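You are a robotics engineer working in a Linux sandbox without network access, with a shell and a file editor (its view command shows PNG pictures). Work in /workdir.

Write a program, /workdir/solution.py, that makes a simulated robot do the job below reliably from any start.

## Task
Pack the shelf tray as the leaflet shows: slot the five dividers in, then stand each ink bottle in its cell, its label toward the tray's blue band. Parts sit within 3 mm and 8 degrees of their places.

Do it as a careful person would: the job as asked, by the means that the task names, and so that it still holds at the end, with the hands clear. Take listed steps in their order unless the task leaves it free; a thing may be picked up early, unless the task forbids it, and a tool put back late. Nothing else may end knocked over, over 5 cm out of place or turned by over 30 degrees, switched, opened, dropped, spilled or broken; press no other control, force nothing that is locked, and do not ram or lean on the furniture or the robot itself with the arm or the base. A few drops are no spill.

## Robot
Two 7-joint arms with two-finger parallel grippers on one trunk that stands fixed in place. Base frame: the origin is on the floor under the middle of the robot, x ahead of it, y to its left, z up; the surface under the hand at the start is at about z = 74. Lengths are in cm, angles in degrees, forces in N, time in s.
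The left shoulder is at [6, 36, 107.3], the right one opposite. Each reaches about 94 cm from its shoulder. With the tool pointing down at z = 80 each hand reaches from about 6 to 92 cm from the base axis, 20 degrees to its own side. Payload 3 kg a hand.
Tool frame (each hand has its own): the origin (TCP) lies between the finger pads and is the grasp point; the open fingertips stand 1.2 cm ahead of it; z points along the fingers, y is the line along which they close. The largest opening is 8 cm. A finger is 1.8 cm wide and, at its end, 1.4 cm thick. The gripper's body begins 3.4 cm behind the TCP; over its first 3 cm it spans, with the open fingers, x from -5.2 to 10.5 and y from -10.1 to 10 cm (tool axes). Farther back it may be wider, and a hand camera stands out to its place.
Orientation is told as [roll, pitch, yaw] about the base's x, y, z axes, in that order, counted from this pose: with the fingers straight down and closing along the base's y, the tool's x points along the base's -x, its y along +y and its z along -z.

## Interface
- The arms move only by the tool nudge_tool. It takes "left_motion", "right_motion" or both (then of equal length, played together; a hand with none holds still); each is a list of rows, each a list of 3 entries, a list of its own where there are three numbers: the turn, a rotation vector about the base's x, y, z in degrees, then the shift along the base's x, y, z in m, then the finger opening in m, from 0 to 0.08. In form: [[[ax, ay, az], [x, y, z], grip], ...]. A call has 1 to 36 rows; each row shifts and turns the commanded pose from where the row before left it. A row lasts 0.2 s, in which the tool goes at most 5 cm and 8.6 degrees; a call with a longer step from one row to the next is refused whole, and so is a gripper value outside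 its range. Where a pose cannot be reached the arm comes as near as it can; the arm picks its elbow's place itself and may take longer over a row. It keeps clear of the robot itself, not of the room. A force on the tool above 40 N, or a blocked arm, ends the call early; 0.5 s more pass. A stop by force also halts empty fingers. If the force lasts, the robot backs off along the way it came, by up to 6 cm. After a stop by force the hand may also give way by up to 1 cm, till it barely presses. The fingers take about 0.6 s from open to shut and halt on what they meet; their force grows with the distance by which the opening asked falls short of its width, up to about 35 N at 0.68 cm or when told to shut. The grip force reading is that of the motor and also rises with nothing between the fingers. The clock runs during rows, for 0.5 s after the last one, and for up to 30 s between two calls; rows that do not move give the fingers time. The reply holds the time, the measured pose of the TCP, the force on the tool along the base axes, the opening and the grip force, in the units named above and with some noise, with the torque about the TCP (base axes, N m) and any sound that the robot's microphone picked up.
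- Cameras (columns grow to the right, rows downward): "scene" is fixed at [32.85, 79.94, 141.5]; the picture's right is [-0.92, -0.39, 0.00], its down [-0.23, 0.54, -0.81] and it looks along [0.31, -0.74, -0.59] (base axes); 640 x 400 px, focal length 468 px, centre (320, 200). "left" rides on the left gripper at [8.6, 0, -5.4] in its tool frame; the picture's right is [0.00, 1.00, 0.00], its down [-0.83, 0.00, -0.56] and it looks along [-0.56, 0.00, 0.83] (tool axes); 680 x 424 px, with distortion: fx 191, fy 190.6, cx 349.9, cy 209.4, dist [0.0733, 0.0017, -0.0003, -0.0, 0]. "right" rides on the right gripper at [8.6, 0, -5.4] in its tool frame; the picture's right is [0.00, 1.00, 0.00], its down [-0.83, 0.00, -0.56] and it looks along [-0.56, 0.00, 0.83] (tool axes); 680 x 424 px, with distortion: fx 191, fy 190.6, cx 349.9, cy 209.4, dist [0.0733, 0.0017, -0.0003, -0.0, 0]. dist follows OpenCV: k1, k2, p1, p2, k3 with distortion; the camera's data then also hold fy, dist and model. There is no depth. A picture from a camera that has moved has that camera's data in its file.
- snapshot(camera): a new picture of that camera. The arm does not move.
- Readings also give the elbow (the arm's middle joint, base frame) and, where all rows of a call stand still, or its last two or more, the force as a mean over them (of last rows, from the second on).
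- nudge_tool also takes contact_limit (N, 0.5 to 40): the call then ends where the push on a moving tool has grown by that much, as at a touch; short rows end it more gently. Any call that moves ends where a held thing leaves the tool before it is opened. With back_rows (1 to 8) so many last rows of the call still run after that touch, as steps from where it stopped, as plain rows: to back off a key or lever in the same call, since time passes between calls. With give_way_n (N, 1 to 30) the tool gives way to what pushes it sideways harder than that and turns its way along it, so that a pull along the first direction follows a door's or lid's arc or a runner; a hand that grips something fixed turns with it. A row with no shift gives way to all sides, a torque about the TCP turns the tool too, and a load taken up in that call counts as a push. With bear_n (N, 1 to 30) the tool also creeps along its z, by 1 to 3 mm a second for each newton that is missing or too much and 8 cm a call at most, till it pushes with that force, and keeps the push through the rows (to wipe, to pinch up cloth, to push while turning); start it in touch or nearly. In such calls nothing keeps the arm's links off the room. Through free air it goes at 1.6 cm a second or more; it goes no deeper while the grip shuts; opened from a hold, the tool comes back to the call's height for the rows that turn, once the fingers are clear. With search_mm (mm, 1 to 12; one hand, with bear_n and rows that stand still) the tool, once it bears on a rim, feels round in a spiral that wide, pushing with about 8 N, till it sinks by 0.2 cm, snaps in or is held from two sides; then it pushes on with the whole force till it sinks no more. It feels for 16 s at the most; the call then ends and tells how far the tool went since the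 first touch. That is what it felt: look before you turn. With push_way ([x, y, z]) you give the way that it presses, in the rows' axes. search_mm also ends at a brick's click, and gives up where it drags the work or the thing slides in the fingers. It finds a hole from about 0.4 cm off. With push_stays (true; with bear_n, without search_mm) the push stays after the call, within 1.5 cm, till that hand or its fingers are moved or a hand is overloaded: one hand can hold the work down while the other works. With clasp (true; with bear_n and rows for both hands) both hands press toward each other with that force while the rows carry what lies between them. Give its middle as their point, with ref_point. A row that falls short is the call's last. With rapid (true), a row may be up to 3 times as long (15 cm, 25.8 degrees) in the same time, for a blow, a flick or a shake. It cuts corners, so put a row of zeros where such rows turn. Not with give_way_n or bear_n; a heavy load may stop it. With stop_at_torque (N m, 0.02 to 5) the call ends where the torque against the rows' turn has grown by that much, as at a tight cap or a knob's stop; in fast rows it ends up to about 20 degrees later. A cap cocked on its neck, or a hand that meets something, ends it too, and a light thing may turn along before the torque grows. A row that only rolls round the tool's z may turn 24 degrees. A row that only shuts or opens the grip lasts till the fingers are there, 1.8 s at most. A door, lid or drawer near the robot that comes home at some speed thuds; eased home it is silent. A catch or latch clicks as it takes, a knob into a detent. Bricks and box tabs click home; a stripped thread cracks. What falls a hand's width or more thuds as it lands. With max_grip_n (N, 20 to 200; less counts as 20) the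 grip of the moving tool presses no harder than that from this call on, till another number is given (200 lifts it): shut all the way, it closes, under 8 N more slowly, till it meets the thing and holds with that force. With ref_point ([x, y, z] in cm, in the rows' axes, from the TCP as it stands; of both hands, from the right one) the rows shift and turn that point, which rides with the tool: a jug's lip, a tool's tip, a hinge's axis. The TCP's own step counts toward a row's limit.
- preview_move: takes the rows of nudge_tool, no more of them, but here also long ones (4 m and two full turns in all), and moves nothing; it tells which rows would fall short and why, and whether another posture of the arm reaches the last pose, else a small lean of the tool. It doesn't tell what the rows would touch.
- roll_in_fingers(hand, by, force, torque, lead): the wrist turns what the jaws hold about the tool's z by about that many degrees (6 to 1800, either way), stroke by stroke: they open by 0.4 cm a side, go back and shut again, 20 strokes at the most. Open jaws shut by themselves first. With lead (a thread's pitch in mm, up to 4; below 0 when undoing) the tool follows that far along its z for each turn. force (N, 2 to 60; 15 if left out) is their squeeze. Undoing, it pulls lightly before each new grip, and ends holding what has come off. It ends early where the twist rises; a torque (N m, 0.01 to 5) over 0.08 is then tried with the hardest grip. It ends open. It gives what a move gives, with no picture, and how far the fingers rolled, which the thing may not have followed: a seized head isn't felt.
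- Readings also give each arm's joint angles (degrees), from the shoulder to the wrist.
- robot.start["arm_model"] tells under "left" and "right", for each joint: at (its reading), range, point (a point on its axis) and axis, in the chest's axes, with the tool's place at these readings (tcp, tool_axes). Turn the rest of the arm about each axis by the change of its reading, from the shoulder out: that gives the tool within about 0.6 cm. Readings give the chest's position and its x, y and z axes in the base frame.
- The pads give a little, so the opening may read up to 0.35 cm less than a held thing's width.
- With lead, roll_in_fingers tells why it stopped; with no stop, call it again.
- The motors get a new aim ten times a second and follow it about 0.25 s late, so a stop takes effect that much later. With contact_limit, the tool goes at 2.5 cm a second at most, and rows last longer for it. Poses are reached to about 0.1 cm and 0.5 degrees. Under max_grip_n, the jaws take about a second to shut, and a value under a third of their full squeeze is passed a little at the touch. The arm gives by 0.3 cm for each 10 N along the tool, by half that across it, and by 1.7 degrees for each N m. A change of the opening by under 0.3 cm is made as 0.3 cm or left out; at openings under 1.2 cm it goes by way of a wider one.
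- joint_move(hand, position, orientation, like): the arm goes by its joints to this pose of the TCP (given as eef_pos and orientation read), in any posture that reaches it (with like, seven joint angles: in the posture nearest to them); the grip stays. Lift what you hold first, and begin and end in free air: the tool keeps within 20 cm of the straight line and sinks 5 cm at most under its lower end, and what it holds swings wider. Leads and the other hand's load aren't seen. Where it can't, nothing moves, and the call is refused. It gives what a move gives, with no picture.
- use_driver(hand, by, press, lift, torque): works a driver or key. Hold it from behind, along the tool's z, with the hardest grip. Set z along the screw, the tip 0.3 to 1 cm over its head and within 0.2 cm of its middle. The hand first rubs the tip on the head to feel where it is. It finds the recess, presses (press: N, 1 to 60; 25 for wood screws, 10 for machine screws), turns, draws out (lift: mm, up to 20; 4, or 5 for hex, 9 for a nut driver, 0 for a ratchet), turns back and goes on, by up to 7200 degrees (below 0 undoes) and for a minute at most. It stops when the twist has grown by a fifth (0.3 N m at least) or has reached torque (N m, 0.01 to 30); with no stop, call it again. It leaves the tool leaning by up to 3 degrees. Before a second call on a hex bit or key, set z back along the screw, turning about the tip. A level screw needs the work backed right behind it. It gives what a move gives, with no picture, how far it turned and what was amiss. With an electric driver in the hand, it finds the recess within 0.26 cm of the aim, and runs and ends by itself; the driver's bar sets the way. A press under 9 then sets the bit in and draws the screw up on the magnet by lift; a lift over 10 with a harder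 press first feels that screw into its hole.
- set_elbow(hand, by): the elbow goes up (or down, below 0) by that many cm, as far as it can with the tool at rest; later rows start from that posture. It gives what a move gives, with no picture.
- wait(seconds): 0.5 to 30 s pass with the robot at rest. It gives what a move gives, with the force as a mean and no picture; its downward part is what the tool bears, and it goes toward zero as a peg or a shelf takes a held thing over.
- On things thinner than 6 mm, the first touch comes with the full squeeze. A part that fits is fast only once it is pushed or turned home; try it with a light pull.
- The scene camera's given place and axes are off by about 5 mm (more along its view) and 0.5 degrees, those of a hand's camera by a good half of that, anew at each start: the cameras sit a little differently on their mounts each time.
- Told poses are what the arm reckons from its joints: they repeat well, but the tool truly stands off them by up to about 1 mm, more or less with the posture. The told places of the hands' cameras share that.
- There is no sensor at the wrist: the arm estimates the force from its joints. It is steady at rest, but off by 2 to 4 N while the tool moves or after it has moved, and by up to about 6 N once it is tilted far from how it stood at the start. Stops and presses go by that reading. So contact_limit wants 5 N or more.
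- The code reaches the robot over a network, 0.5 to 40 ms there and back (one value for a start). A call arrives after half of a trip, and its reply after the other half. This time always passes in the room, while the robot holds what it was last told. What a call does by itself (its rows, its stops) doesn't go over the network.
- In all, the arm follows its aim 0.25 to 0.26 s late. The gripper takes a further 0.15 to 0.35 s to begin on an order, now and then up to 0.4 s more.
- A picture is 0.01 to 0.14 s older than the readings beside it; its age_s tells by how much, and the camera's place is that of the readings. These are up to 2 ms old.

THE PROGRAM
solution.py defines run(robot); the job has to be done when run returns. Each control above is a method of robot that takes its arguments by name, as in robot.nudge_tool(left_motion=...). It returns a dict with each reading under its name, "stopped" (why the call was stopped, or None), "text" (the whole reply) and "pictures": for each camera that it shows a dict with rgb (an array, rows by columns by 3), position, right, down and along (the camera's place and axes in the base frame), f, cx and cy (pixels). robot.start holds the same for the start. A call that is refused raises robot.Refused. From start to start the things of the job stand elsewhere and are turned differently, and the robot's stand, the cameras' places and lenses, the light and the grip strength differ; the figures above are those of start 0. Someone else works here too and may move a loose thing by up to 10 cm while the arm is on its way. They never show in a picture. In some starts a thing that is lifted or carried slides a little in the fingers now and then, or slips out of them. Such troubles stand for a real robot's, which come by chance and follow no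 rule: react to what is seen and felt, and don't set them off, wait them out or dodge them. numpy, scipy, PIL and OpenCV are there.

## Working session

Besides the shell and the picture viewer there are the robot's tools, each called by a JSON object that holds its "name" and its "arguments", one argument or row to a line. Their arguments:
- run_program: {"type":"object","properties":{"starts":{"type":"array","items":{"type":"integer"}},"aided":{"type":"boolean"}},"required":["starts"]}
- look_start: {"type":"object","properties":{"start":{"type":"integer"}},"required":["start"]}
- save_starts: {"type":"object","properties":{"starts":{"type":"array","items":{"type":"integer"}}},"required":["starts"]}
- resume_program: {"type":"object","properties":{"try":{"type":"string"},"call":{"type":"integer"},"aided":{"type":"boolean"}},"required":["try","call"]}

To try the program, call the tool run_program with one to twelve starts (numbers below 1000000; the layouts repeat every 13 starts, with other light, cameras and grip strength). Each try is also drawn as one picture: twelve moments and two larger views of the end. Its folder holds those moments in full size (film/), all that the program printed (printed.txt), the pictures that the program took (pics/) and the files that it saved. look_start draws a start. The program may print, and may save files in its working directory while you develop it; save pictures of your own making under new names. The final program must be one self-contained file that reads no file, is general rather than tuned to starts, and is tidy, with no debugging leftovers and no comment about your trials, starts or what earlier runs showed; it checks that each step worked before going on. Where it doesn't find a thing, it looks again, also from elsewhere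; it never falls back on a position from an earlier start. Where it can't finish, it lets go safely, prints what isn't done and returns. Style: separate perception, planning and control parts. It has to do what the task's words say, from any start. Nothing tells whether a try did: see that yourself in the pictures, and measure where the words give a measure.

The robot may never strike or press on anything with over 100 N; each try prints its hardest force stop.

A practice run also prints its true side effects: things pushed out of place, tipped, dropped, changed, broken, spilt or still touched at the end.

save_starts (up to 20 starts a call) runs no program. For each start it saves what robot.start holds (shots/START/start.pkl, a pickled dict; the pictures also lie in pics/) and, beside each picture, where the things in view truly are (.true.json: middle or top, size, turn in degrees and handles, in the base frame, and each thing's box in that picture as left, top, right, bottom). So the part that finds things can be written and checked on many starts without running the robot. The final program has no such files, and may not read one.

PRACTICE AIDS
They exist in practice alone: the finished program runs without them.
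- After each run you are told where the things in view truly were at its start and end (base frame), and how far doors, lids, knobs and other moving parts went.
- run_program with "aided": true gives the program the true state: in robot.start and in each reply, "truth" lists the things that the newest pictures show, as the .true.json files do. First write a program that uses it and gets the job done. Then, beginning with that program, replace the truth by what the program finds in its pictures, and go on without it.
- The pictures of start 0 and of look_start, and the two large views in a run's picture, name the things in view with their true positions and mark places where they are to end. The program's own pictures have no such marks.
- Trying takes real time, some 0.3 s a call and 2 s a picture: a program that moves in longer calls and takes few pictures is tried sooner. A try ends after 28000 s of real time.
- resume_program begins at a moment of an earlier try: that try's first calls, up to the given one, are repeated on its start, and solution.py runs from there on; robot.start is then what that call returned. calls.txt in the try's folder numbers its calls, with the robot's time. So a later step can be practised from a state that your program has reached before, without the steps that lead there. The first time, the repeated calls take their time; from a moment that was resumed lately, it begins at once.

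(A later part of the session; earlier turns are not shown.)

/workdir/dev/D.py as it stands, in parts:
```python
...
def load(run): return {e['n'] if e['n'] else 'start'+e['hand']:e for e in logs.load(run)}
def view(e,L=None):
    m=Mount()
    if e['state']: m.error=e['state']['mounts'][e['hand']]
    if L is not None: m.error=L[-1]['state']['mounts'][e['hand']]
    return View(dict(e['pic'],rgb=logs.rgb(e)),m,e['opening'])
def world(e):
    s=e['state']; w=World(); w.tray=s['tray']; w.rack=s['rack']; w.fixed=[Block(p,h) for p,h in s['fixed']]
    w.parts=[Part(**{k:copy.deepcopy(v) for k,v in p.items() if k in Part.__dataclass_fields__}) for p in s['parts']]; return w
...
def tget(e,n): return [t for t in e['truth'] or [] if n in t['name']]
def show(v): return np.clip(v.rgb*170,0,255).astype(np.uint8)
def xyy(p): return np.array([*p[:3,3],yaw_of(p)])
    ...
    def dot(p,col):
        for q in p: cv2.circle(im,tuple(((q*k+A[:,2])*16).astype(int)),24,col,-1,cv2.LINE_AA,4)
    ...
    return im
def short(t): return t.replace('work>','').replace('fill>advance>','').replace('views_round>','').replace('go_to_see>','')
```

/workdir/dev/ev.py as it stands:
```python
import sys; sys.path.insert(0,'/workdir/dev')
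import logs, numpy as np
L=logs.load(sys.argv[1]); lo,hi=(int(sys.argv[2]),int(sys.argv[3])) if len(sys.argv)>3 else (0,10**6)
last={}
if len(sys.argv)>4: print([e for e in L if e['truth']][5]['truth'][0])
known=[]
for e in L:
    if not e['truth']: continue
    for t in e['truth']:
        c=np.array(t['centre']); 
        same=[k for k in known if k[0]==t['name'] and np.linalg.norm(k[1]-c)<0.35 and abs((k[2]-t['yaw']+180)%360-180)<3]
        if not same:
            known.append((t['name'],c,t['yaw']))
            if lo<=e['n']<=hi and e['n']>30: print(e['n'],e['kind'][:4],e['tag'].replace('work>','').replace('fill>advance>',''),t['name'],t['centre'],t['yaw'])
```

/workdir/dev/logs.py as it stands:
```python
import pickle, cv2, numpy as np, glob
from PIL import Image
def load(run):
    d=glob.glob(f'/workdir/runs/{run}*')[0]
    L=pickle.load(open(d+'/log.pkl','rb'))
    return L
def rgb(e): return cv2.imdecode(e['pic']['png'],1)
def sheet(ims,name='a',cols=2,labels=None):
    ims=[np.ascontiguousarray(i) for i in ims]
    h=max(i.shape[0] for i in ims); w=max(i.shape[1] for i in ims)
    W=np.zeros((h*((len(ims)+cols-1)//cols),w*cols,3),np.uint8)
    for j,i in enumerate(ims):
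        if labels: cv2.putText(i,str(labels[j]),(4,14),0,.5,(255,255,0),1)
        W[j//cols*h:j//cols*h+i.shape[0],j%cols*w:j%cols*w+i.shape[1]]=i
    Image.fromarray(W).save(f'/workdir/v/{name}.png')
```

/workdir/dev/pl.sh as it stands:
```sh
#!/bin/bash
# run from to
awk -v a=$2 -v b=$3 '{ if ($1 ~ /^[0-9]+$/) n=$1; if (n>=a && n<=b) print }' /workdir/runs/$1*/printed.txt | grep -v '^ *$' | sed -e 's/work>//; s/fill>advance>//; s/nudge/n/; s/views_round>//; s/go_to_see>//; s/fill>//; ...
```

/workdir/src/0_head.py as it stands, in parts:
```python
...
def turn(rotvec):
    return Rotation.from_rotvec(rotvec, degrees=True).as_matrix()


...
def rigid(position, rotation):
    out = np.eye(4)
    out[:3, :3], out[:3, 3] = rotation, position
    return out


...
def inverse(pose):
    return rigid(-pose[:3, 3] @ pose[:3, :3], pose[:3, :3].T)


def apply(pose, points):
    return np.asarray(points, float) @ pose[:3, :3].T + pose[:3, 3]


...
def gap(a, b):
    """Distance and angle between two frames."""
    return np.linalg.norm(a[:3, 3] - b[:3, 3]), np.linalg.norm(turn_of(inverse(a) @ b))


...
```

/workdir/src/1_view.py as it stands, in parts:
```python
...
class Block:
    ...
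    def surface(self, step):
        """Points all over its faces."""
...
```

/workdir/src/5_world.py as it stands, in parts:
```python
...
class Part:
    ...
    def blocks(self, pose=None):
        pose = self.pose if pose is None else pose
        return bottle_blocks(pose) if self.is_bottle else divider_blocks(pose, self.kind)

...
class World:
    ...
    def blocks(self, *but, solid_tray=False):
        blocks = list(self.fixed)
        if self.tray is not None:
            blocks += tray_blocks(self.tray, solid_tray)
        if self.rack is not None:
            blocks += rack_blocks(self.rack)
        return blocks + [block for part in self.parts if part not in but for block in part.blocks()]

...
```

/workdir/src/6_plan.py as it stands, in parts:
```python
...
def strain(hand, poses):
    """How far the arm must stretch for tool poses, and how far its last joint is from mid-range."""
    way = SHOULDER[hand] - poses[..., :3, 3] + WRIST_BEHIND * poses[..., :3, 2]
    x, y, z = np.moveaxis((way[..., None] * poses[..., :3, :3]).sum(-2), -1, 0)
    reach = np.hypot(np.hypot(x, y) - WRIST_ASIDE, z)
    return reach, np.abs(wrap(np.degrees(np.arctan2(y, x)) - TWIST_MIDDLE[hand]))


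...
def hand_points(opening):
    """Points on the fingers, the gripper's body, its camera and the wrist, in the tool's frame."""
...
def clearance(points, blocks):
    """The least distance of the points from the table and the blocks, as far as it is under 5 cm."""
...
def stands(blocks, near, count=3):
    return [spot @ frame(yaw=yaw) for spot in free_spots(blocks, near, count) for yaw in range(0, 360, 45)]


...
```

```bash
cd /workdir; dev/pl.sh 007_start2 104 136; dev/pl.sh 007_start2 272 365 | grep -v -E 'snap|sweep' ; python dev/ev.py 007_start2 100 420
```

```text
 104  189.8 n l pack>lower n11 p[61.15,10.61,78.03] o[0.0,0.0,-98.6] F[2.1,-0.6,0.3] g0.23 
 105  190.9 n l pack>let_go n1 p[61.12,10.63,77.99] o[0.0,0.0,-98.3] F[2.1,0.2,-1.6] g2.02 
 106  192.7 n l pack>let_go n6 p[64.59,10.16,85.96] o[0.0,0.0,-98.3] F[-0.3,-0.2,-2.0] g2.02 
 107  192.7 snap l pack>look
 108  195.1 n l pack>inspect>fly n6 p[61.17,9.9,87.83] o[0.2,0.0,-100.1] F[1.7,-1.3,-0.4] g2.02 
 109  195.1 snap l pack>inspect>look
 110  197.1 n l inspect>fly n4 p[53.7,11.06,87.88] o[0.2,0.0,-100.0] F[2.3,-0.9,-0.5] g2.02 
 111  197.1 snap l inspect>look
 112  201.5 n l read_label>use>fly n15 p[41.97,45.94,101.94] o[0.1,-0.1,-0.1] F[1.6,-3.5,-0.3] g2.02 
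 113  204.6 n r read_label>fly n12 p[81.35,-31.17,89.88] o[-0.1,-19.9,-0.2] F[0.2,-0.8,-0.7] g8.0 
 114  204.6 snap r read_label>look
 115  207.4 n r read_label>fly n7 p[86.15,-31.2,86.34] o[-0.1,-19.9,-0.3] F[-1.4,1.3,-0.9] g8.0 
 116  207.4 snap r read_label>look
 117  209.5 n r read_label>fly n5 p[86.37,-32.84,86.33] o[-0.3,-20.0,20.3] F[-0.4,1.2,-0.2] g8.0 
 118  209.5 snap r read_label>look
 119  212.8 n r take>fly n11 p[50.38,-17.24,89.31] o[0.0,-0.1,17.2] F[-0.4,1.5,-0.3] g4.99 
 120  212.8 snap r take>look
 121  215.2 n r take n4 p[50.32,-17.17,83.8] o[0.0,0.0,17.3] F[-1.3,0.5,1.0] g4.99 
 122  217.2 n r take n7 p[50.31,-17.26,81.35] o[0.0,0.0,17.3] F[-0.2,0.8,0.0] g4.99 
 123  218.5 n r take n1 p[50.32,-17.25,81.35] o[0.0,0.0,17.3] F[-0.4,1.0,-0.1] g2.73 
 124  218.5 snap r take
 125  226.0 n r pack>carry n33 p[43.93,13.47,86.08] o[-0.1,0.2,172.2] F[0.1,1.7,0.1] g2.68 
 126  226.0 snap r pack>check_hold>look
 127  227.5 n r pack>check_hold n3 p[43.91,13.45,88.55] o[-0.1,0.2,172.2] F[-0.9,1.4,-2.1] g2.68 
 128  227.5 snap r pack>check_hold>look
Setback: the tray is not where it was.
Setback: there is no path for the red bottle.
 129  230.0 n r recover n17 p[43.94,13.45,86.1] o[-0.1,0.2,172.2] F[-0.8,0.8,-0.6] g2.68 row 8 (right hand): the force on the tool changed by as muc
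 130  231.4 n r recover>let_go n1 p[43.93,13.45,86.1] o[-0.1,0.2,172.2] F[-0.7,0.8,-0.6] g3.58 
 131  232.9 n r recover>let_go n5 p[43.99,13.47,94.1] o[-0.1,0.2,172.2] F[-1.5,0.9,0.1] g3.58 
 133  234.9 snap r recover>look
 134  237.6 n r refind_tray>fly n7 p[56.02,8.57,94.54] o[0.1,-20.1,159.9] F[-0.3,1.9,0.9] g3.58 
 135  237.6 snap r refind_tray>look
 136  241.2 n r locate>fly n6 p[51.74,10.72,95.35] o[0.0,-0.1,159.9] F[-1.4,0.5,-1.2] g3.58 
 274  489.5 n r locate>fly n15 p[41.83,11.72,96.55] o[0.2,-20.1,40.1] F[-0.2,0.1,-0.4] g3.58 
 276  495.5 n r locate>fly n24 p[49.56,15.6,92.08] o[0.2,0.1,-159.9] F[-0.6,0.2,0.8] g3.58 
 278  499.3 n r locate>fly n13 p[46.99,8.29,92.07] o[0.0,-0.2,120.0] F[-0.5,0.5,-0.8] g3.58 
 295  527.8 n l read_label>use>fly n9 p[41.96,46.0,102.03] o[0.0,-0.1,0.1] F[1.9,-3.3,-3.0] g2.02 
 296  530.9 n r read_label>fly n12 p[81.39,-33.99,89.92] o[-0.1,-20.0,20.0] F[0.0,-0.8,-0.6] g3.58 
 298  533.3 n r read_label>fly n7 p[86.54,-32.77,86.4] o[-0.2,-20.1,20.0] F[-0.8,0.1,-0.6] g3.58 
 300  535.4 n r read_label>fly n5 p[86.2,-31.26,86.37] o[0.1,-20.1,0.1] F[-0.1,0.4,0.6] g3.58 
 302  537.2 n r read_label>fly n3 p[86.19,-31.12,86.39] o[0.1,-20.1,0.1] F[-0.7,-0.1,0.5] g3.58 
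 304  539.3 n r read_label>fly n5 p[86.55,-32.71,86.41] o[0.0,-20.1,20.0] F[-0.9,0.5,-1.1] g3.58 
 306  542.1 n r read_label>fly n7 p[81.91,-34.41,89.91] o[0.0,-20.1,20.0] F[0.2,0.1,-0.4] g3.58 
 308  546.7 n r take>fly n6 p[90.88,-31.04,89.62] o[0.3,-20.0,-3.0] F[-0.2,0.5,-0.7] g4.99 
Setback: the red bottle is not where it was.
 312  552.2 n r read_label>fly n7 p[86.21,-31.26,86.39] o[0.0,-19.8,0.0] F[-0.1,0.3,0.8] g4.99 
 314  554.2 n r read_label>fly n5 p[86.47,-32.82,86.35] o[0.0,-20.0,20.0] F[-0.8,-0.5,-0.5] g4.99 
 316  556.8 n r read_label>fly n7 p[81.9,-34.53,89.89] o[0.0,-20.1,19.9] F[-0.2,0.5,-0.2] g4.99 
 318  558.6 n r read_label>fly n3 p[81.97,-34.56,89.88] o[0.0,-20.0,19.9] F[-0.2,0.6,-0.3] g4.99 
 320  561.0 n r read_label>fly n7 p[86.59,-32.85,86.43] o[0.1,-20.0,19.9] F[-0.8,1.3,0.2] g4.99 
 322  563.1 n r read_label>fly n5 p[86.29,-31.22,86.44] o[0.2,-20.0,-0.1] F[-0.6,0.3,-0.4] g4.99 
 324  566.9 n r take>fly n7 p[90.84,-31.2,89.62] o[-0.1,-19.8,-2.2] F[-0.6,0.2,-1.0] g4.99 
 326  568.7 n r take n4 p[90.9,-31.25,84.0] o[-0.1,-19.9,-4.1] F[-0.4,-0.1,0.3] g4.99 
 327  570.6 n r take n7 p[90.88,-31.3,81.64] o[-0.1,-19.9,-4.1] F[-1.0,0.3,0.0] g4.99 
 328  572.3 n r take n1 p[90.88,-31.3,81.65] o[-0.1,-19.9,-4.1] F[-0.9,0.8,-0.2] g2.71 
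 330  576.3 n r stand>carry n16 p[74.08,-39.96,82.87] o[-0.3,-19.9,-15.2] F[-0.2,1.1,-0.7] g2.71 
 332  577.7 n r stand>lower n3 p[74.01,-39.92,82.88] o[-0.3,-19.9,-15.2] F[-0.5,0.7,-0.9] g2.71 
 333  579.2 n r stand>lower n5 p[74.02,-39.95,81.64] o[0.1,-20.0,-15.3] F[-0.4,0.5,-1.2] g2.71 
 334  580.3 n r stand>let_go n1 p[74.02,-39.95,81.65] o[0.1,-20.0,-15.3] F[-0.4,0.5,-0.3] g3.61 
 335  581.9 n r stand>let_go n5 p[73.97,-39.91,89.67] o[0.1,-19.9,-15.3] F[0.5,0.2,-0.5] g3.61 
 337  585.1 n r locate>fly n10 p[86.25,-31.22,100.07] o[0.0,-20.1,0.0] F[-1.2,0.4,-0.8] g3.61 
 339  588.0 n r locate>fly n8 p[87.34,-34.31,100.04] o[0.2,-20.1,40.0] F[-0.7,-0.3,0.2] g3.61 
 341  592.1 n r locate>fly n13 p[87.32,-28.17,100.06] o[0.1,-20.1,-39.9] F[-0.8,0.2,0.1] g3.61 
Setback: the red bottle was not found.
 360  622.9 n l take>use>fly n9 p[41.99,45.92,101.99] o[0.1,-0.3,-0.1] F[-0.6,-0.8,-0.1] g2.02 
 361  627.7 n r take>fly n20 p[67.58,-27.03,89.31] o[0.1,0.1,141.5] F[-1.0,1.5,0.2] g5.01 
 363  629.9 n r take n4 p[67.59,-27.03,83.81] o[0.1,0.0,141.4] F[-0.3,0.2,-0.3] g5.01 
 364  631.8 n r take n7 p[67.6,-27.06,81.4] o[0.1,0.1,141.4] F[-0.4,-0.4,-0.2] g5.01 
 365  633.1 n r take n1 p[67.6,-27.06,81.41] o[0.0,0.1,141.4] F[-0.3,-0.2,-0.2] g2.71 
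101 nudg pack>carry short divider [60.7, 8.5, 80.5] -99.0
104 nudg pack>lower shelf tray [53.4, 9.6, 76.0] -9.0
104 nudg pack>lower short divider [60.8, 8.5, 76.2] -99.0
125 nudg pack>carry shelf tray [52.6, 16.7, 76.0] -27.0
125 nudg pack>carry long divider [52.6, 16.7, 76.2] -27.0
125 nudg pack>carry short divider [45.9, 20.2, 76.2] -117.0
125 nudg pack>carry short divider [50.3, 17.8, 76.2] -117.0
125 nudg pack>carry short divider [54.8, 15.5, 76.2] -117.0
125 nudg pack>carry short divider [59.2, 13.2, 76.2] -117.0
125 nudg pack>carry red ink bottle [44.0, 13.5, 81.9] -16.0
127 nudg pack>check_hold red ink bottle [43.9, 13.4, 84.3] -16.0
131 nudg fill>recover>let_go red ink bottle [38.9, 9.5, 76.2] -120.0
330 nudg stand>carry red ink bottle [74.0, -39.9, 79.2] 45.0
333 nudg stand>lower red ink bottle [73.9, -39.8, 77.9] 45.0
367 nudg pack>carry orange ink bottle [46.8, 10.4, 82.3] -27.0
368 nudg fill>recover>set_aside>stand>carry red ink bottle [38.8, 9.5, 76.2] -93.0
368 nudg fill>recover>set_aside>stand>carry orange ink bottle [41.8, 4.0, 79.2] -44.0
371 nudg fill>recover>set_aside>stand>lower orange ink bottle [41.9, 4.0, 77.9] -45.0
381 nudg pack>carry red ink bottle [38.1, 10.1, 76.2] -100.0
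381 nudg pack>carry orange ink bottle [43.5, 10.7, 82.2] -31.0
395 nudg pack>carry red ink bottle [35.6, 12.4, 76.2] -101.0
395 nudg pack>carry orange ink bottle [40.4, 11.1, 80.2] -35.0
```

```bash
cd /workdir/dev; cat > u3.py <<'E'
from D import *
L=load(sys.argv[1])
for n in map(int,sys.argv[2:]):
    e=L[n]; r=e['rep']; print(n,short(e['tag']),r['text'][:700].split('clock')[0]); h='left' if 'left_motion' in e['args'] else 'right'
    print('   ',len(e['args'][h+'_motion']),r[h+'_eef_pos'],r[h+'_orientation'],r[h+'_joint angles'],r[h+'_elbow'])
E
python u3.py 007_start2 125 366 367 368; python u3.py 007_start0 744 746 751; python - <<'E'
import pickle
s=pickle.load(open('/workdir/shots/0/start.pkl','rb'))
import pprint; pprint.pprint(s['arm_model'],width=200,compact=True)
E
```

```text
125 pack>carry 
    33 [43.93, 13.47, 86.08] [-0.1, 0.2, 172.2] [12.1, 38.7, 43.5, 109.2, -36.5, 46.6, -96.7] [28.67, -25.3, 128.19]
744 locate>fly 
    12 [50.98, 10.25, 96.59] [-0.3, -20.0, 20.0] [162.3, -46.7, -105.1, 112.9, -72.7, 55.6, 70.7] [31.7, -35.8, 127.41]
746 locate>fly 
    24 [55.13, 10.61, 92.48] [0.0, -9.2, 109.2] [163.6, -82.9, -90.2, 94.6, -78.1, 81.4, -31.4] [38.4, -36.9, 111.21]
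751 locate>fly 
    21 [51.53, 11.86, 93.16] [0.0, -10.1, 31.8] [163.7, -77.8, -91.4, 103.7, -86.8, 80.1, 56.1] [38.0, -36.69, 113.82]
{'left': {'at': [18.68, -5.41, 4.9, 122.35, 0.52, 63.02, 23.26],
          'axis': [[0.0, 0.0, -1.0], [0.3203, 0.9473, 0.0], [0.0894, -0.0302, -0.9955], [0.3997, 0.9166, 0.0081], [-0.8185, 0.3529, 0.4533], [0.3959, 0.9183, 0.0], [-0.0004, 0.0001, 1.0]],
          'point': [[6.0, 36.0, 0.0], [6.0, 36.0, 0.0], [3.18, 36.95, 31.46], [10.7, 33.67, 32.23], [45.54, 18.57, 22.18], [45.54, 18.57, 22.18], [53.62, 15.08, 11.49]],
          'range': [[-164.0, 164.0], [-99.0, 99.0], [-164.0, 164.0], [6.0, 174.0], [-164.0, 164.0], [-33.0, 179.0], [-209.0, 119.0]],
          'slides': [False, False, False, False, False, False, False],
          'tcp': [53.63, 15.08, 1.49],
          'tool_axes': [[-1.0, 0.001, -0.0004], [0.001, 1.0, -0.0001], [0.0004, -0.0001, -1.0]]},
 'right': {'at': [12.69, -1.97, 4.32, 133.31, 0.24, 48.63, 16.73],
           'axis': [[0.0, 0.0, 1.0], [-0.2197, 0.9756, 0.0], [-0.0335, -0.0075, 0.9994], [-0.2924, 0.9563, -0.0026], [0.7184, 0.2179, -0.6606], [-0.2898, 0.9571, 0.0006], [0.0003, 0.0007, -1.0]],
           'point': [[6.0, -36.0, 0.0], [6.0, -36.0, 0.0], [4.94, -36.24, 31.58], [12.83, -33.83, 31.86], [45.62, -23.85, 12.69], [45.62, -23.85, 12.69], [54.05, -21.29, 1.99]],
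           'range': [[-164.0, 164.0], [-99.0, 99.0], [-164.0, 164.0], [6.0, 174.0], [-164.0, 164.0], [-33.0, 179.0], [-209.0, 119.0]],
           'slides': [False, False, False, False, False, False, False],
           'tcp': [54.05, -21.29, -8.01],
           'tool_axes': [[-1.0, -0.002, -0.0003], [-0.002, 1.0, 0.0007], [0.0003, 0.0007, -1.0]]}}Traceback (most recent call last):
  File "/workdir/dev/u3.py", line 4, in <module>
    e=L[n]; r=e['rep']; print(n,short(e['tag']),r['text'][:700].split('clock')[0]); h='left' if 'left_motion' in e['args'] else 'right'
              ~^^^^^^^
KeyError: 'rep'
```

```bash
cd /workdir/dev; python - <<'E'
from D import *
for run,ns in (('007_start2',(367,)),('007_start0',(746,))):
    L=load(run)
    for n in ns: print(L[n]['rep']['text'],'\n')
    for n,e in L.items():
        if e['kind']=='nudge_tool' and n<800:
            r=e['rep']; h='left' if 'left_motion' in e['args'] else 'right'; q=r[h+'_joint angles']
            if n%14==0 or n in ns: print(n,h[0],r[h+'_eef_pos'],r[h+'_orientation'],q,r[h+'_elbow'])
E
```

```text
clock: 638.8
left_eef_pos: [42.0, 45.95, 102.0]
left_orientation: [0.2, -0.2, -0.1]
left_wrist_force: [0.2, 0.3, -1.0]
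left_torque: [-0.04, -0.07, 0.05]
left_opening: 2.02
left_finger_force: 0.0
left_joint angles: [-80.2, -55.1, 60.1, 150.4, 48.1, 72.5, -53.8]
left_elbow: [9.11, 11.61, 128.81]
right_eef_pos: [46.87, 10.28, 85.76]
right_orientation: [0.1, -0.3, 62.8]
right_wrist_force: [-0.2, 0.5, -1.4]
right_torque: [-0.09, -0.03, 0.14]
right_opening: 2.71
right_finger_force: 29.0
right_joint angles: [163.5, -90.9, -90.5, 106.5, -91.1, 89.4, 27.3]
right_elbow: [38.61, -36.99, 106.7]
right hand out of reach, approached as far as the arm can: row 24 (row 24: joint 1 at its end (1 is at the shoulder); short by 2.9 cm and 0.0 degrees)
right joints allow a turn about the tool's z of: [90.0, -230.0]
chest position: [-0.0, -0.0, 107.29]
chest axes: [[1.0, 0.0, 0.0], [0.0, 1.0, 0.0], [0.0, 0.0, 1.0]] 

28 l [52.71, 9.56, 88.47] [-0.1, -0.2, 55.6] [51.7, 15.8, -21.8, 130.0, 9.7, 35.5, 78.3] [18.29, 25.39, 135.6]
42 l [52.76, 9.73, 82.47] [0.0, -0.2, -8.3] [44.6, 23.2, -14.3, 129.7, 11.7, 28.1, 12.8] [21.51, 23.5, 133.2]
70 l [51.05, 12.24, 82.26] [0.2, 0.1, -98.5] [16.0, 20.1, 10.7, 135.2, -9.0, 25.2, -64.2] [23.3, 29.4, 134.19]
84 l [58.85, 30.39, 78.42] [0.0, -0.2, 29.2] [15.5, 28.1, -8.3, 129.7, 9.8, 22.7, 28.3] [27.61, 31.18, 131.29]
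98 l [61.6, 25.57, 78.41] [-0.1, 0.1, 29.1] [14.9, 31.4, -3.9, 122.6, 4.9, 26.1, 36.2] [28.9, 30.48, 130.0]
112 l [41.97, 45.94, 101.94] [0.1, -0.1, -0.1] [-26.4, -27.7, 11.0, 154.2, 6.3, 53.1, -20.6] [-0.0, 31.21, 139.01]
140 r [42.91, 7.58, 92.1] [0.2, -0.1, 79.9] [19.3, 17.9, 31.0, 122.0, -13.0, 43.2, -21.2] [20.09, -26.61, 135.21]
182 r [41.84, 11.71, 96.57] [0.0, -20.1, 40.1] [50.9, 9.6, 2.1, 130.0, -12.9, 21.3, 24.0] [14.2, -25.4, 137.09]
196 r [42.02, -45.9, 101.93] [-0.2, 0.0, 0.0] [21.2, -33.1, -36.2, 153.3, -23.0, 56.6, 2.7] [-3.09, -44.79, 137.4]
224 r [58.01, 2.0, 98.0] [0.0, 0.1, -40.0] [68.2, 26.0, -36.3, 102.4, 18.0, 57.4, 64.8] [17.9, -19.4, 132.8]
238 r [75.05, -19.99, 97.98] [-0.2, 0.0, -9.9] [38.0, 37.8, -32.7, 83.6, 21.2, 65.0, 11.6] [28.3, -24.18, 127.99]
266 r [70.05, -46.03, 98.01] [0.1, 0.0, 40.0] [32.9, 31.6, -48.8, 100.6, 27.0, 60.4, -65.5] [27.2, -29.68, 131.42]
280 r [45.09, -28.04, 97.98] [0.1, 10.1, 0.2] [64.0, -21.0, -52.8, 145.2, -16.4, 59.1, 24.3] [9.01, -44.89, 138.59]
308 r [90.88, -31.04, 89.62] [0.3, -20.0, -3.0] [160.3, -71.4, -130.7, 51.9, -57.3, 54.7, 25.7] [37.88, -40.79, 112.28]
322 r [86.29, -31.22, 86.44] [0.2, -20.0, -0.1] [151.8, -64.5, -132.3, 72.9, -59.8, 45.2, 31.0] [36.1, -45.3, 115.9]
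364 r [67.6, -27.06, 81.4] [0.1, 0.1, 141.4] [126.0, -82.3, -101.3, 104.5, -85.3, 77.4, -92.2] [31.09, -56.82, 109.89]
367 r [46.87, 10.28, 85.76] [0.1, -0.3, 62.8] [163.5, -90.9, -90.5, 106.5, -91.1, 89.4, 27.3] [38.61, -36.99, 106.7]
378 r [41.89, 4.01, 81.37] [-0.1, 0.1, 45.6] [153.1, -84.2, -99.0, 122.5, -89.9, 79.5, 49.6] [37.81, -43.01, 109.18]
392 r [41.93, 3.97, 81.35] [0.1, -0.1, 45.0] [153.1, -82.3, -99.9, 122.7, -88.8, 77.4, 50.0] [37.82, -43.01, 110.11]
406 r [41.98, 3.91, 81.39] [0.0, 0.2, 44.8] [153.0, -84.1, -99.0, 122.5, -89.7, 79.3, 50.1] [37.8, -43.1, 109.3]
420 r [41.89, 3.99, 81.38] [0.0, 0.2, 46.0] [153.4, -82.1, -99.9, 122.5, -88.5, 77.6, 49.1] [37.79, -42.8, 110.2]
798 r [73.62, -17.76, 89.35] [0.1, 0.2, 67.6] [144.5, -79.9, -96.1, 84.8, -79.3, 85.2, -19.3] [36.19, -47.49, 111.99]
clock: 1344.7
left_eef_pos: [41.97, 45.94, 101.98]
left_orientation: [0.1, -0.1, 0.2]
left_wrist_force: [-1.4, 0.0, -0.1]
left_torque: [-0.1, -0.26, 0.07]
left_opening: 3.6
left_finger_force: 0.0
left_joint angles: [-35.8, -29.0, 20.4, 154.0, 12.0, 53.9, -24.7]
left_elbow: [0.71, 28.61, 138.69]
right_eef_pos: [55.13, 10.61, 92.48]
right_orientation: [0.0, -9.2, 109.2]
right_wrist_force: [1.4, 0.8, 0.2]
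right_torque: [-0.15, 0.06, 0.16]
right_opening: 3.6
right_finger_force: 0.0
right_joint angles: [163.6, -82.9, -90.2, 94.6, -78.1, 81.4, -31.4]
right_elbow: [38.4, -36.9, 111.21]
right hand out of reach, approached as far as the arm can: row 13 (row 13: joint 1 at its end (1 is at the shoulder); short by 0.2 cm and 3.0 degrees)
right joints allow a turn about the tool's z of: [150.0, -170.0]
chest position: [0.02, 0.01, 107.28]
chest axes: [[1.0, 0.0, -0.0001], [0.0, 1.0, 0.0], [0.0001, 0.0, 1.0]] 

28 l [59.01, 4.37, 88.53] [0.1, 0.2, 54.2] [52.9, 27.8, -23.3, 111.9, 15.9, 43.4, 74.6] [21.48, 20.89, 131.69]
42 l [59.3, 4.28, 78.03] [0.1, -0.1, -83.4] [28.9, 38.1, 1.8, 110.3, -2.0, 31.5, -51.3] [28.61, 23.21, 127.09]
56 l [56.1, 11.64, 78.02] [-0.1, 0.0, 6.2] [39.3, 31.8, -12.0, 124.0, 15.0, 25.4, 21.6] [25.3, 22.5, 129.89]
70 l [56.61, 6.92, 82.32] [-0.1, 0.0, 6.2] [46.0, 29.4, -15.7, 119.5, 14.3, 32.8, 26.4] [23.19, 21.4, 130.89]
112 l [62.44, -16.3, 83.71] [0.0, -0.2, -10.1] [49.8, 57.9, -11.1, 64.0, 10.9, 58.8, 28.1] [27.29, 13.31, 117.19]
154 l [54.95, 15.87, 87.89] [-0.2, 0.1, -80.1] [24.1, 14.5, -1.8, 131.5, 0.8, 34.3, -58.4] [20.59, 29.71, 135.81]
168 r [56.74, 9.71, 89.76] [-0.2, -0.3, 107.6] [30.1, 35.2, 13.9, 95.5, -10.1, 50.2, -59.7] [26.4, -21.9, 128.5]
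182 r [56.66, 9.84, 84.12] [0.1, 0.3, 107.9] [28.7, 41.3, 15.6, 94.7, -14.5, 46.2, -57.1] [28.5, -21.21, 125.8]
238 r [57.74, 10.69, 87.87] [-0.1, -0.2, -139.7] [11.2, 46.4, 38.6, 89.6, -32.9, 56.0, -160.2] [31.8, -25.59, 124.4]
252 r [56.64, 9.76, 86.11] [0.0, 0.3, 108.4] [25.5, 39.8, 19.4, 95.0, -16.9, 48.3, -56.3] [28.5, -22.28, 126.59]
280 r [56.95, 8.2, 87.85] [0.1, 0.2, 99.8] [23.6, 36.8, 20.0, 97.3, -15.9, 48.9, -49.3] [27.92, -23.4, 127.88]
294 r [56.75, 9.68, 81.76] [0.0, 0.1, 108.7] [22.9, 45.1, 22.0, 94.2, -22.1, 45.1, -53.8] [30.4, -22.3, 124.21]
322 r [56.68, 9.61, 89.72] [0.1, -0.1, 108.9] [20.0, 37.5, 25.9, 94.9, -19.5, 52.2, -55.5] [28.4, -24.02, 127.91]
364 r [59.69, 0.16, 89.96] [0.1, 9.8, 107.9] [18.6, 31.8, 19.7, 101.0, -24.3, 54.4, -56.8] [27.21, -25.89, 130.02]
378 r [61.27, -4.43, 86.06] [0.1, 0.8, 103.7] [10.0, 33.1, 21.2, 107.1, -17.8, 43.3, -62.4] [28.78, -28.91, 129.61]
406 r [56.62, 9.83, 89.74] [0.1, 0.1, 108.0] [21.0, 37.4, 25.0, 94.7, -19.1, 52.3, -54.7] [28.19, -23.72, 127.88]
420 r [56.65, 9.67, 84.12] [0.0, -0.1, 108.5] [22.0, 42.6, 23.2, 95.0, -21.3, 46.9, -54.1] [29.8, -22.92, 125.4]
532 r [53.48, 3.34, 81.75] [-0.1, -0.1, 17.5] [31.1, 33.5, 8.7, 112.0, -8.7, 35.0, 27.9] [26.09, -22.39, 129.21]
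560 l [43.07, -0.42, 89.35] [0.0, 0.1, -60.0] [35.3, 11.5, 9.0, 133.4, -3.0, 35.4, -13.4] [16.91, 26.7, 136.69]
602 r [57.94, 2.0, 97.96] [-0.2, -0.1, -40.1] [40.6, 21.7, -4.9, 102.9, 2.0, 55.7, 75.0] [21.1, -24.01, 133.6]
616 r [75.05, -19.97, 98.0] [0.0, -0.2, -9.8] [15.2, 33.2, -2.8, 84.5, 1.6, 62.2, 22.0] [29.51, -29.99, 129.21]
644 r [70.07, -46.01, 97.93] [0.2, -0.2, 39.8] [10.9, 23.9, -22.4, 101.6, 11.0, 56.6, -55.7] [26.0, -35.31, 133.09]
658 r [44.97, -28.03, 98.06] [-0.1, 10.0, 0.0] [27.0, -13.7, -16.0, 145.9, -2.2, 57.1, 13.1] [7.2, -37.92, 139.9]
700 r [59.66, 11.1, 92.12] [0.1, -0.2, 179.8] [44.6, 38.3, -4.3, 85.0, 3.2, 57.0, -140.3] [24.99, -18.1, 126.99]
746 r [55.13, 10.61, 92.48] [0.0, -9.2, 109.2] [163.6, -82.9, -90.2, 94.6, -78.1, 81.4, -31.4] [38.4, -36.9, 111.21]
756 r [54.74, 11.14, 93.27] [-0.1, -11.0, 113.0] [163.7, -81.7, -90.5, 94.5, -75.4, 79.8, -35.6] [38.3, -36.91, 111.8]
```

```bash
cd /workdir/dev; cat > u4.py <<'E'
from D import *
L=load(sys.argv[1]); n=int(sys.argv[2]); e=L[n]; h='left' if 'left_motion' in e['args'] else 'right'
pose=L[n-1]['pose']; w=world(e); hold=e['state']['hold']; part=[p for p in w.parts if p.held][0]
load_=np.vstack([b.surface(0.5) for b in part.blocks(hold)])
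for r in e['args'][h+'_motion']:
    pose=rigid(pose[:3,3]+np.array(r[1])*100,turn(r[0])@pose[:3,:3]); print(xyy(pose@hold), '%.2f'%clearance(apply(pose,load_),w.blocks(part)))
print([t for t in e['truth'] if part.kind in t['name']], e['rep'][h+'_finger_force'], L[n-2]['rep'][h+'_finger_force'])
E
python u4.py 007_start0 116; python u4.py 007_start2 125 | tail -22
```

```text
[ 62.43 -16.4   74.66  -9.88] 0.65
[ 62.43 -16.4   75.21  -9.88] 1.20
[ 62.43 -16.4   75.21  -9.88] 1.20
[ 63.47 -15.47  75.21 -11.47] 1.20
[ 65.44 -13.5   75.21 -14.89] 1.20
[ 67.22 -11.34  75.21 -18.68] 1.20
[ 68.72  -9.    75.21 -22.88] 1.20
[ 69.87  -6.46  75.21 -27.57] 1.20
[ 70.59  -3.77  75.21 -32.69] 1.20
[ 70.83  -0.99  75.21 -38.19] 1.20
[ 70.61   1.79  75.21 -43.99] 1.20
[ 70.01   4.52  75.21 -50.02] 1.20
[ 69.13   7.17  75.21 -56.35] 1.20
[ 68.15   9.64  75.53 -62.85] 1.52
[ 67.61  10.97  77.89 -66.67] 1.31
[ 66.88  13.01  78.7  -73.14] 0.95
[ 66.54  14.98  78.7  -80.58] 1.01
[ 66.66  15.81  78.7  -84.3 ] 1.23
[ 66.66  15.81  78.7  -84.3 ] 1.23
[ 65.63  15.71  78.7  -84.3 ] 0.76
[ 63.58  15.5   78.7  -84.3 ] 0.70
[ 61.52  15.3   78.7  -84.3 ] 0.70
[ 60.49  15.19  78.7  -84.3 ] 0.71
[ 60.49  15.19  78.7  -84.3 ] 0.71
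[{'name': 'red ink bottle', 'centre': [75.2, -21.6, 77.9], 'size': [4.4, 4.4, 7.8], 'yaw': -103.0, 'tilt': 0, 'foot_top_z': [74.0, 81.8]}, {'name': 'red ink bottle', 'centre': [60.5, 15.3, 81.4], 'size': [4.4, 4.4, 7.8], 'yaw': -84.0, 'tilt': 0, 'foot_top_z': [77.5, 85.3]}] 35.2 35.0
[ 53.41 -14.27  75.2  -94.02] 1.20
[ 53.48 -13.81  75.2  -86.24] 1.20
[ 53.52 -13.29  75.2  -78.47] 1.20
[ 53.52 -12.71  75.2  -70.69] 1.20
[ 53.48 -12.06  75.2  -62.91] 1.20
[ 53.4  -11.34  75.2  -55.13] 1.20
[ 53.28 -10.54  75.2  -47.35] 1.20
[ 53.11  -9.66  75.2  -39.58] 1.20
[ 52.89  -8.7   75.2  -31.8 ] 1.20
[ 52.61  -7.65  75.2  -24.02] 1.20
[ 52.28  -6.51  75.2  -16.24] 1.20
[51.88 -5.26 75.2  -8.47] 1.06
[50.93 -2.52 75.2  -8.41] 1.20
[50.07 -0.3  76.34 -8.41] 2.29
[49.34  1.52 78.32 -8.41] 0.69
[48.23  4.15 78.7  -8.41] 0.70
[47.05  6.82 78.7  -8.41] 0.70
[45.83  9.47 78.7  -8.41] 0.70
[44.59 12.1  78.7  -8.41] 0.70
[43.96 13.42 78.7  -8.41] 0.71
[43.96 13.42 78.7  -8.41] 0.71
[{'name': 'red ink bottle', 'centre': [44.0, 13.5, 81.9], 'size': [4.4, 4.4, 7.8], 'yaw': -16.0, 'tilt': 0, 'foot_top_z': [78.0, 85.8]}, {'name': 'red ink bottle', 'centre': [90.8, -31.2, 77.9], 'size': [4.4, 4.4, 7.8], 'yaw': 56.0, 'tilt': 0, 'foot_top_z': [74.0, 81.8]}] 29.3 28.6
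```

```bash
cd /workdir/dev; cat > u5.py <<'E'
from D import *
L=load('007_start2'); e=L[129]; w=world(e); hold=e['state']['hold']; part=[p for p in w.parts if p.held][0]
pose=L[128]['pose']; print(xyy(pose),strain('right',pose), xyy(pose@hold), xyy(w.tray), w.tray_missing)
blocks=w.blocks(part); goals=stands(blocks,part.pose[:3,3],6)
for goal in sorted(goals, key=lambda goal: np.dot(gap(goal, part.pose), (1, 0.1)))[:12]:
    tool = goal @ inverse(hold); print(xyy(goal),xyy(tool),strain('right',tool),clearance(apply(tool, hand_points(3.6)), blocks))
ims=[show(view(L[n])) for n in (124,126,128,133)]
logs.sheet(ims,labels=(124,126,128,133))
E
python u5.py
```

```text
[ 43.91  13.45  88.55 172.2 ] (np.float64(53.47689942498046), np.float64(74.63750701074949)) [ 43.94  13.49  80.43 -13.98] [53.47  9.51 74.   -8.37] False
[42. 28. 74. -0.] [  42.02   27.98   82.12 -173.82] (np.float64(64.80478544044115), np.float64(80.57742262216624)) 5.0
[ 42.  28.  74. -45.] [ 41.99  27.97  82.12 141.18] (np.float64(64.76670235330383), np.float64(35.58118871993645)) 5.0
[42. 28. 74. 45.] [  42.03   27.99   82.12 -128.82] (np.float64(64.83139757723991), np.float64(125.55057870675444)) 5.0
[56. -4. 74. -0.] [  56.02   -4.02   82.12 -173.82] (np.float64(50.799623510842615), np.float64(108.59150543012487)) 4.526790327282902
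[ 42.  28.  74. -90.] [41.98 27.98 82.12 96.18] (np.float64(64.73947382783332), np.float64(9.440392771299457)) 5.0
[42. 28. 74. 90.] [ 42.02  28.02  82.12 -83.82] (np.float64(64.83096075647325), np.float64(170.51627818416114)) 5.0
[ 56.  -4.  74. -45.] [ 55.99  -4.03  82.12 141.18] (np.float64(50.76637103644225), np.float64(63.61549805567387)) 3.73689791321911
[56. -4. 74. 45.] [  56.03   -4.01   82.12 -128.82] (np.float64(50.81038240736323), np.float64(153.5496192261728)) 4.1008736802225085
[  42.   28.   74. -135.] [41.97 28.01 82.12 51.18] (np.float64(64.7390609935244), np.float64(54.4747836067974)) 5.0
[ 42.  28.  74. 135.] [ 42.01  28.03  82.12 -38.82] (np.float64(64.80374778725184), np.float64(144.50544994092292)) 5.0
[ 56.  -4.  74. -90.] [55.98 -4.02 82.12 96.18] (np.float64(50.73010215866649), np.float64(18.60758611398009)) 3.723567163749877
[56. -4. 74. 90.] [ 56.02  -3.98  82.12 -83.82] (np.float64(50.792368004803315), np.float64(161.48575229353673)) 3.7172248149049807
```

View /workdir/v/a.png

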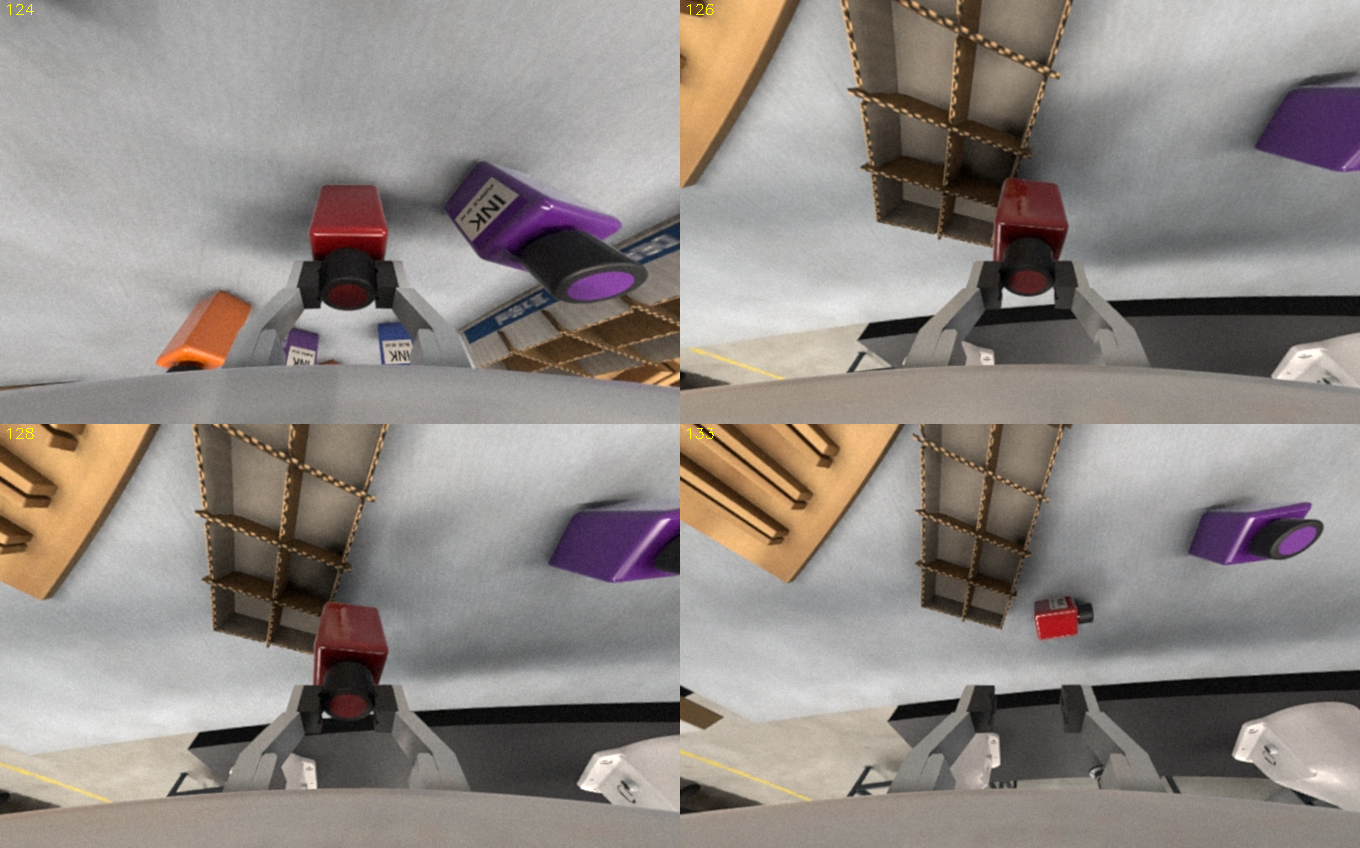

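```bash
cd /workdir; grep -n -B3 'slipped' runs/007_start2/printed.txt | sed -e 's/work>//; s/fill>advance>//' | cut -c1-200; python dev/ev.py 007_start2 800 925 | grep purple; cd dev; python - <<'E'
from D import *
L=load('007_start0')
for n in (1186,1189,1191,1193,1216,1218,1221,1230):
    print(n,short(L[n]['tag']),[(t['centre'],t['yaw'],t['tilt']) for t in tget(L[n],'orange')])
r=L[1189]; print(r['rep']['text'][-600:]); print(np.cumsum([x[1] for x in r['args']['left_motion']],0)*100+L[1188]['pose'][:3,3])
E
```

```text
820- 789 1186.9 nudge r take n1 p[46.18, -7.97, 81.37] o[0.1, 0.1, 88.8] F[0.1, -0.4, -0.6] g2.71 
821- 790 1186.9 snap r take
822- 791 1189.6 nudge r pack>carry n16 p[50.65, 7.15, 84.42] o[0.2, 0.0, 67.1] F[-0.3, 0.7, -1.0] g0.0 stopped in row 10 (right hand): the held thing left the tool; the comm
823:Setback: the purple bottle slipped out of the fingers.
--
915- 879 1320.4 nudge r take n1 p[49.92, -14.1, 81.43] o[0.1, -0.1, 46.1] F[-0.5, -0.8, 2.3] g2.71 
916- 880 1320.4 snap r take
917- 881 1322.7 nudge r pack>carry n21 p[58.92, -8.01, 82.63] o[0.1, 0.0, 50.8] F[0.2, -0.2, -0.7] g0.0 stopped in row 8 (right hand): the held thing left the tool; the comma
918:Setback: the purple bottle slipped out of the fingers.
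808 nudg pack>carry purple ink bottle [64.3, 3.5, 79.1] -59.0
809 nudg fill>recover>set_aside>stand>carry purple ink bottle [50.0, -14.1, 79.1] -45.0
812 nudg fill>recover>set_aside>stand>lower purple ink bottle [50.0, -14.1, 77.9] -45.0
826 nudg pack>carry purple ink bottle [62.9, 4.4, 80.1] -28.0
841 nudg fill>recover>set_aside>stand>carry purple ink bottle [64.3, 3.5, 79.7] -32.0
842 nudg fill>recover purple ink bottle [64.3, 3.5, 78.0] -32.0
853 nudg pack>carry purple ink bottle [64.3, 3.6, 79.1] -32.0
867 nudg pack>carry purple ink bottle [62.6, 4.6, 80.3] -33.0
881 nudg pack>carry purple ink bottle [53.4, -13.1, 77.9] -48.0
894 nudg pack>carry purple ink bottle [63.2, 4.2, 80.4] -36.0
908 nudg pack>carry purple ink bottle [62.8, 4.6, 79.6] -28.0
1186 make_room>take [([56.7, 9.7, 78.3], -72.0, 0), ([52.1, 8.1, 78.3], -73.0, 0)]
1189 make_room>stand>carry [([68.7, 9.9, 77.9], -83.0, 0), ([52.1, 8.1, 78.3], -73.0, 0)]
1191 fill>recover>let_go [([68.7, 9.9, 77.9], -83.0, 0), ([52.1, 8.1, 78.3], -73.0, 0)]
1193 fill>recover>look [([68.7, 9.9, 77.9], -83.0, 0), ([52.1, 8.1, 78.3], -73.0, 0)]
1216 fill>recover [([46.1, 6.3, 83.9], -68.0, 3), ([43.2, 4.3, 78.3], -44.0, 0)]
1218 fill>recover>let_go [([48.8, 10.2, 80.2], -28.0, 90), ([43.2, 4.3, 78.3], -44.0, 0)]
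1221 take>fly [([48.8, 10.2, 80.2], -28.0, 90), ([43.2, 4.3, 78.3], -44.0, 0)]
1230 fill>recover [([48.8, 10.2, 80.2], -28.0, 90), ([43.2, 4.3, 78.3], -44.0, 0)]
.31, 26.18, 120.4]
right_eef_pos: [42.01, -46.03, 102.01]
right_orientation: [0.0, 0.0, -0.1]
right_wrist_force: [0.5, -0.3, 0.5]
right_torque: [-0.03, 0.15, 0.06]
right_opening: 5.04
right_finger_force: 0.1
right_joint angles: [62.3, -76.6, -65.0, 147.9, -61.9, 91.2, 33.6]
right_elbow: [-1.29, -66.01, 118.01]
left joints allow a turn about the tool's z of: [200.0, -160.0]
chest position: [0.0, 0.01, 107.28]
chest axes: [[1.0, 0.0002, 0.0001], [-0.0002, 1.0, 0.0001], [-0.0001, -0.0001, 1.0]]
stopped in row 14 (left hand): the held thing left the tool; the commanded pose is now the measured one
[[56.76  9.66 83.08]
 [56.76  9.66 85.76]
 [56.76  9.66 88.43]
 [56.76  9.66 89.77]
 [56.76  9.66 89.77]
 [58.14  9.92 89.5 ]
 [60.5  10.27 88.17]
 [63.06 10.44 87.45]
 [64.72 10.41 85.01]
 [66.31 10.26 82.56]
 [69.13  9.59 82.48]
 [71.33  8.51 82.48]
 [73.    7.15 82.47]
 [73.98  6.05 82.47]
 [73.98  6.05 82.47]]
```

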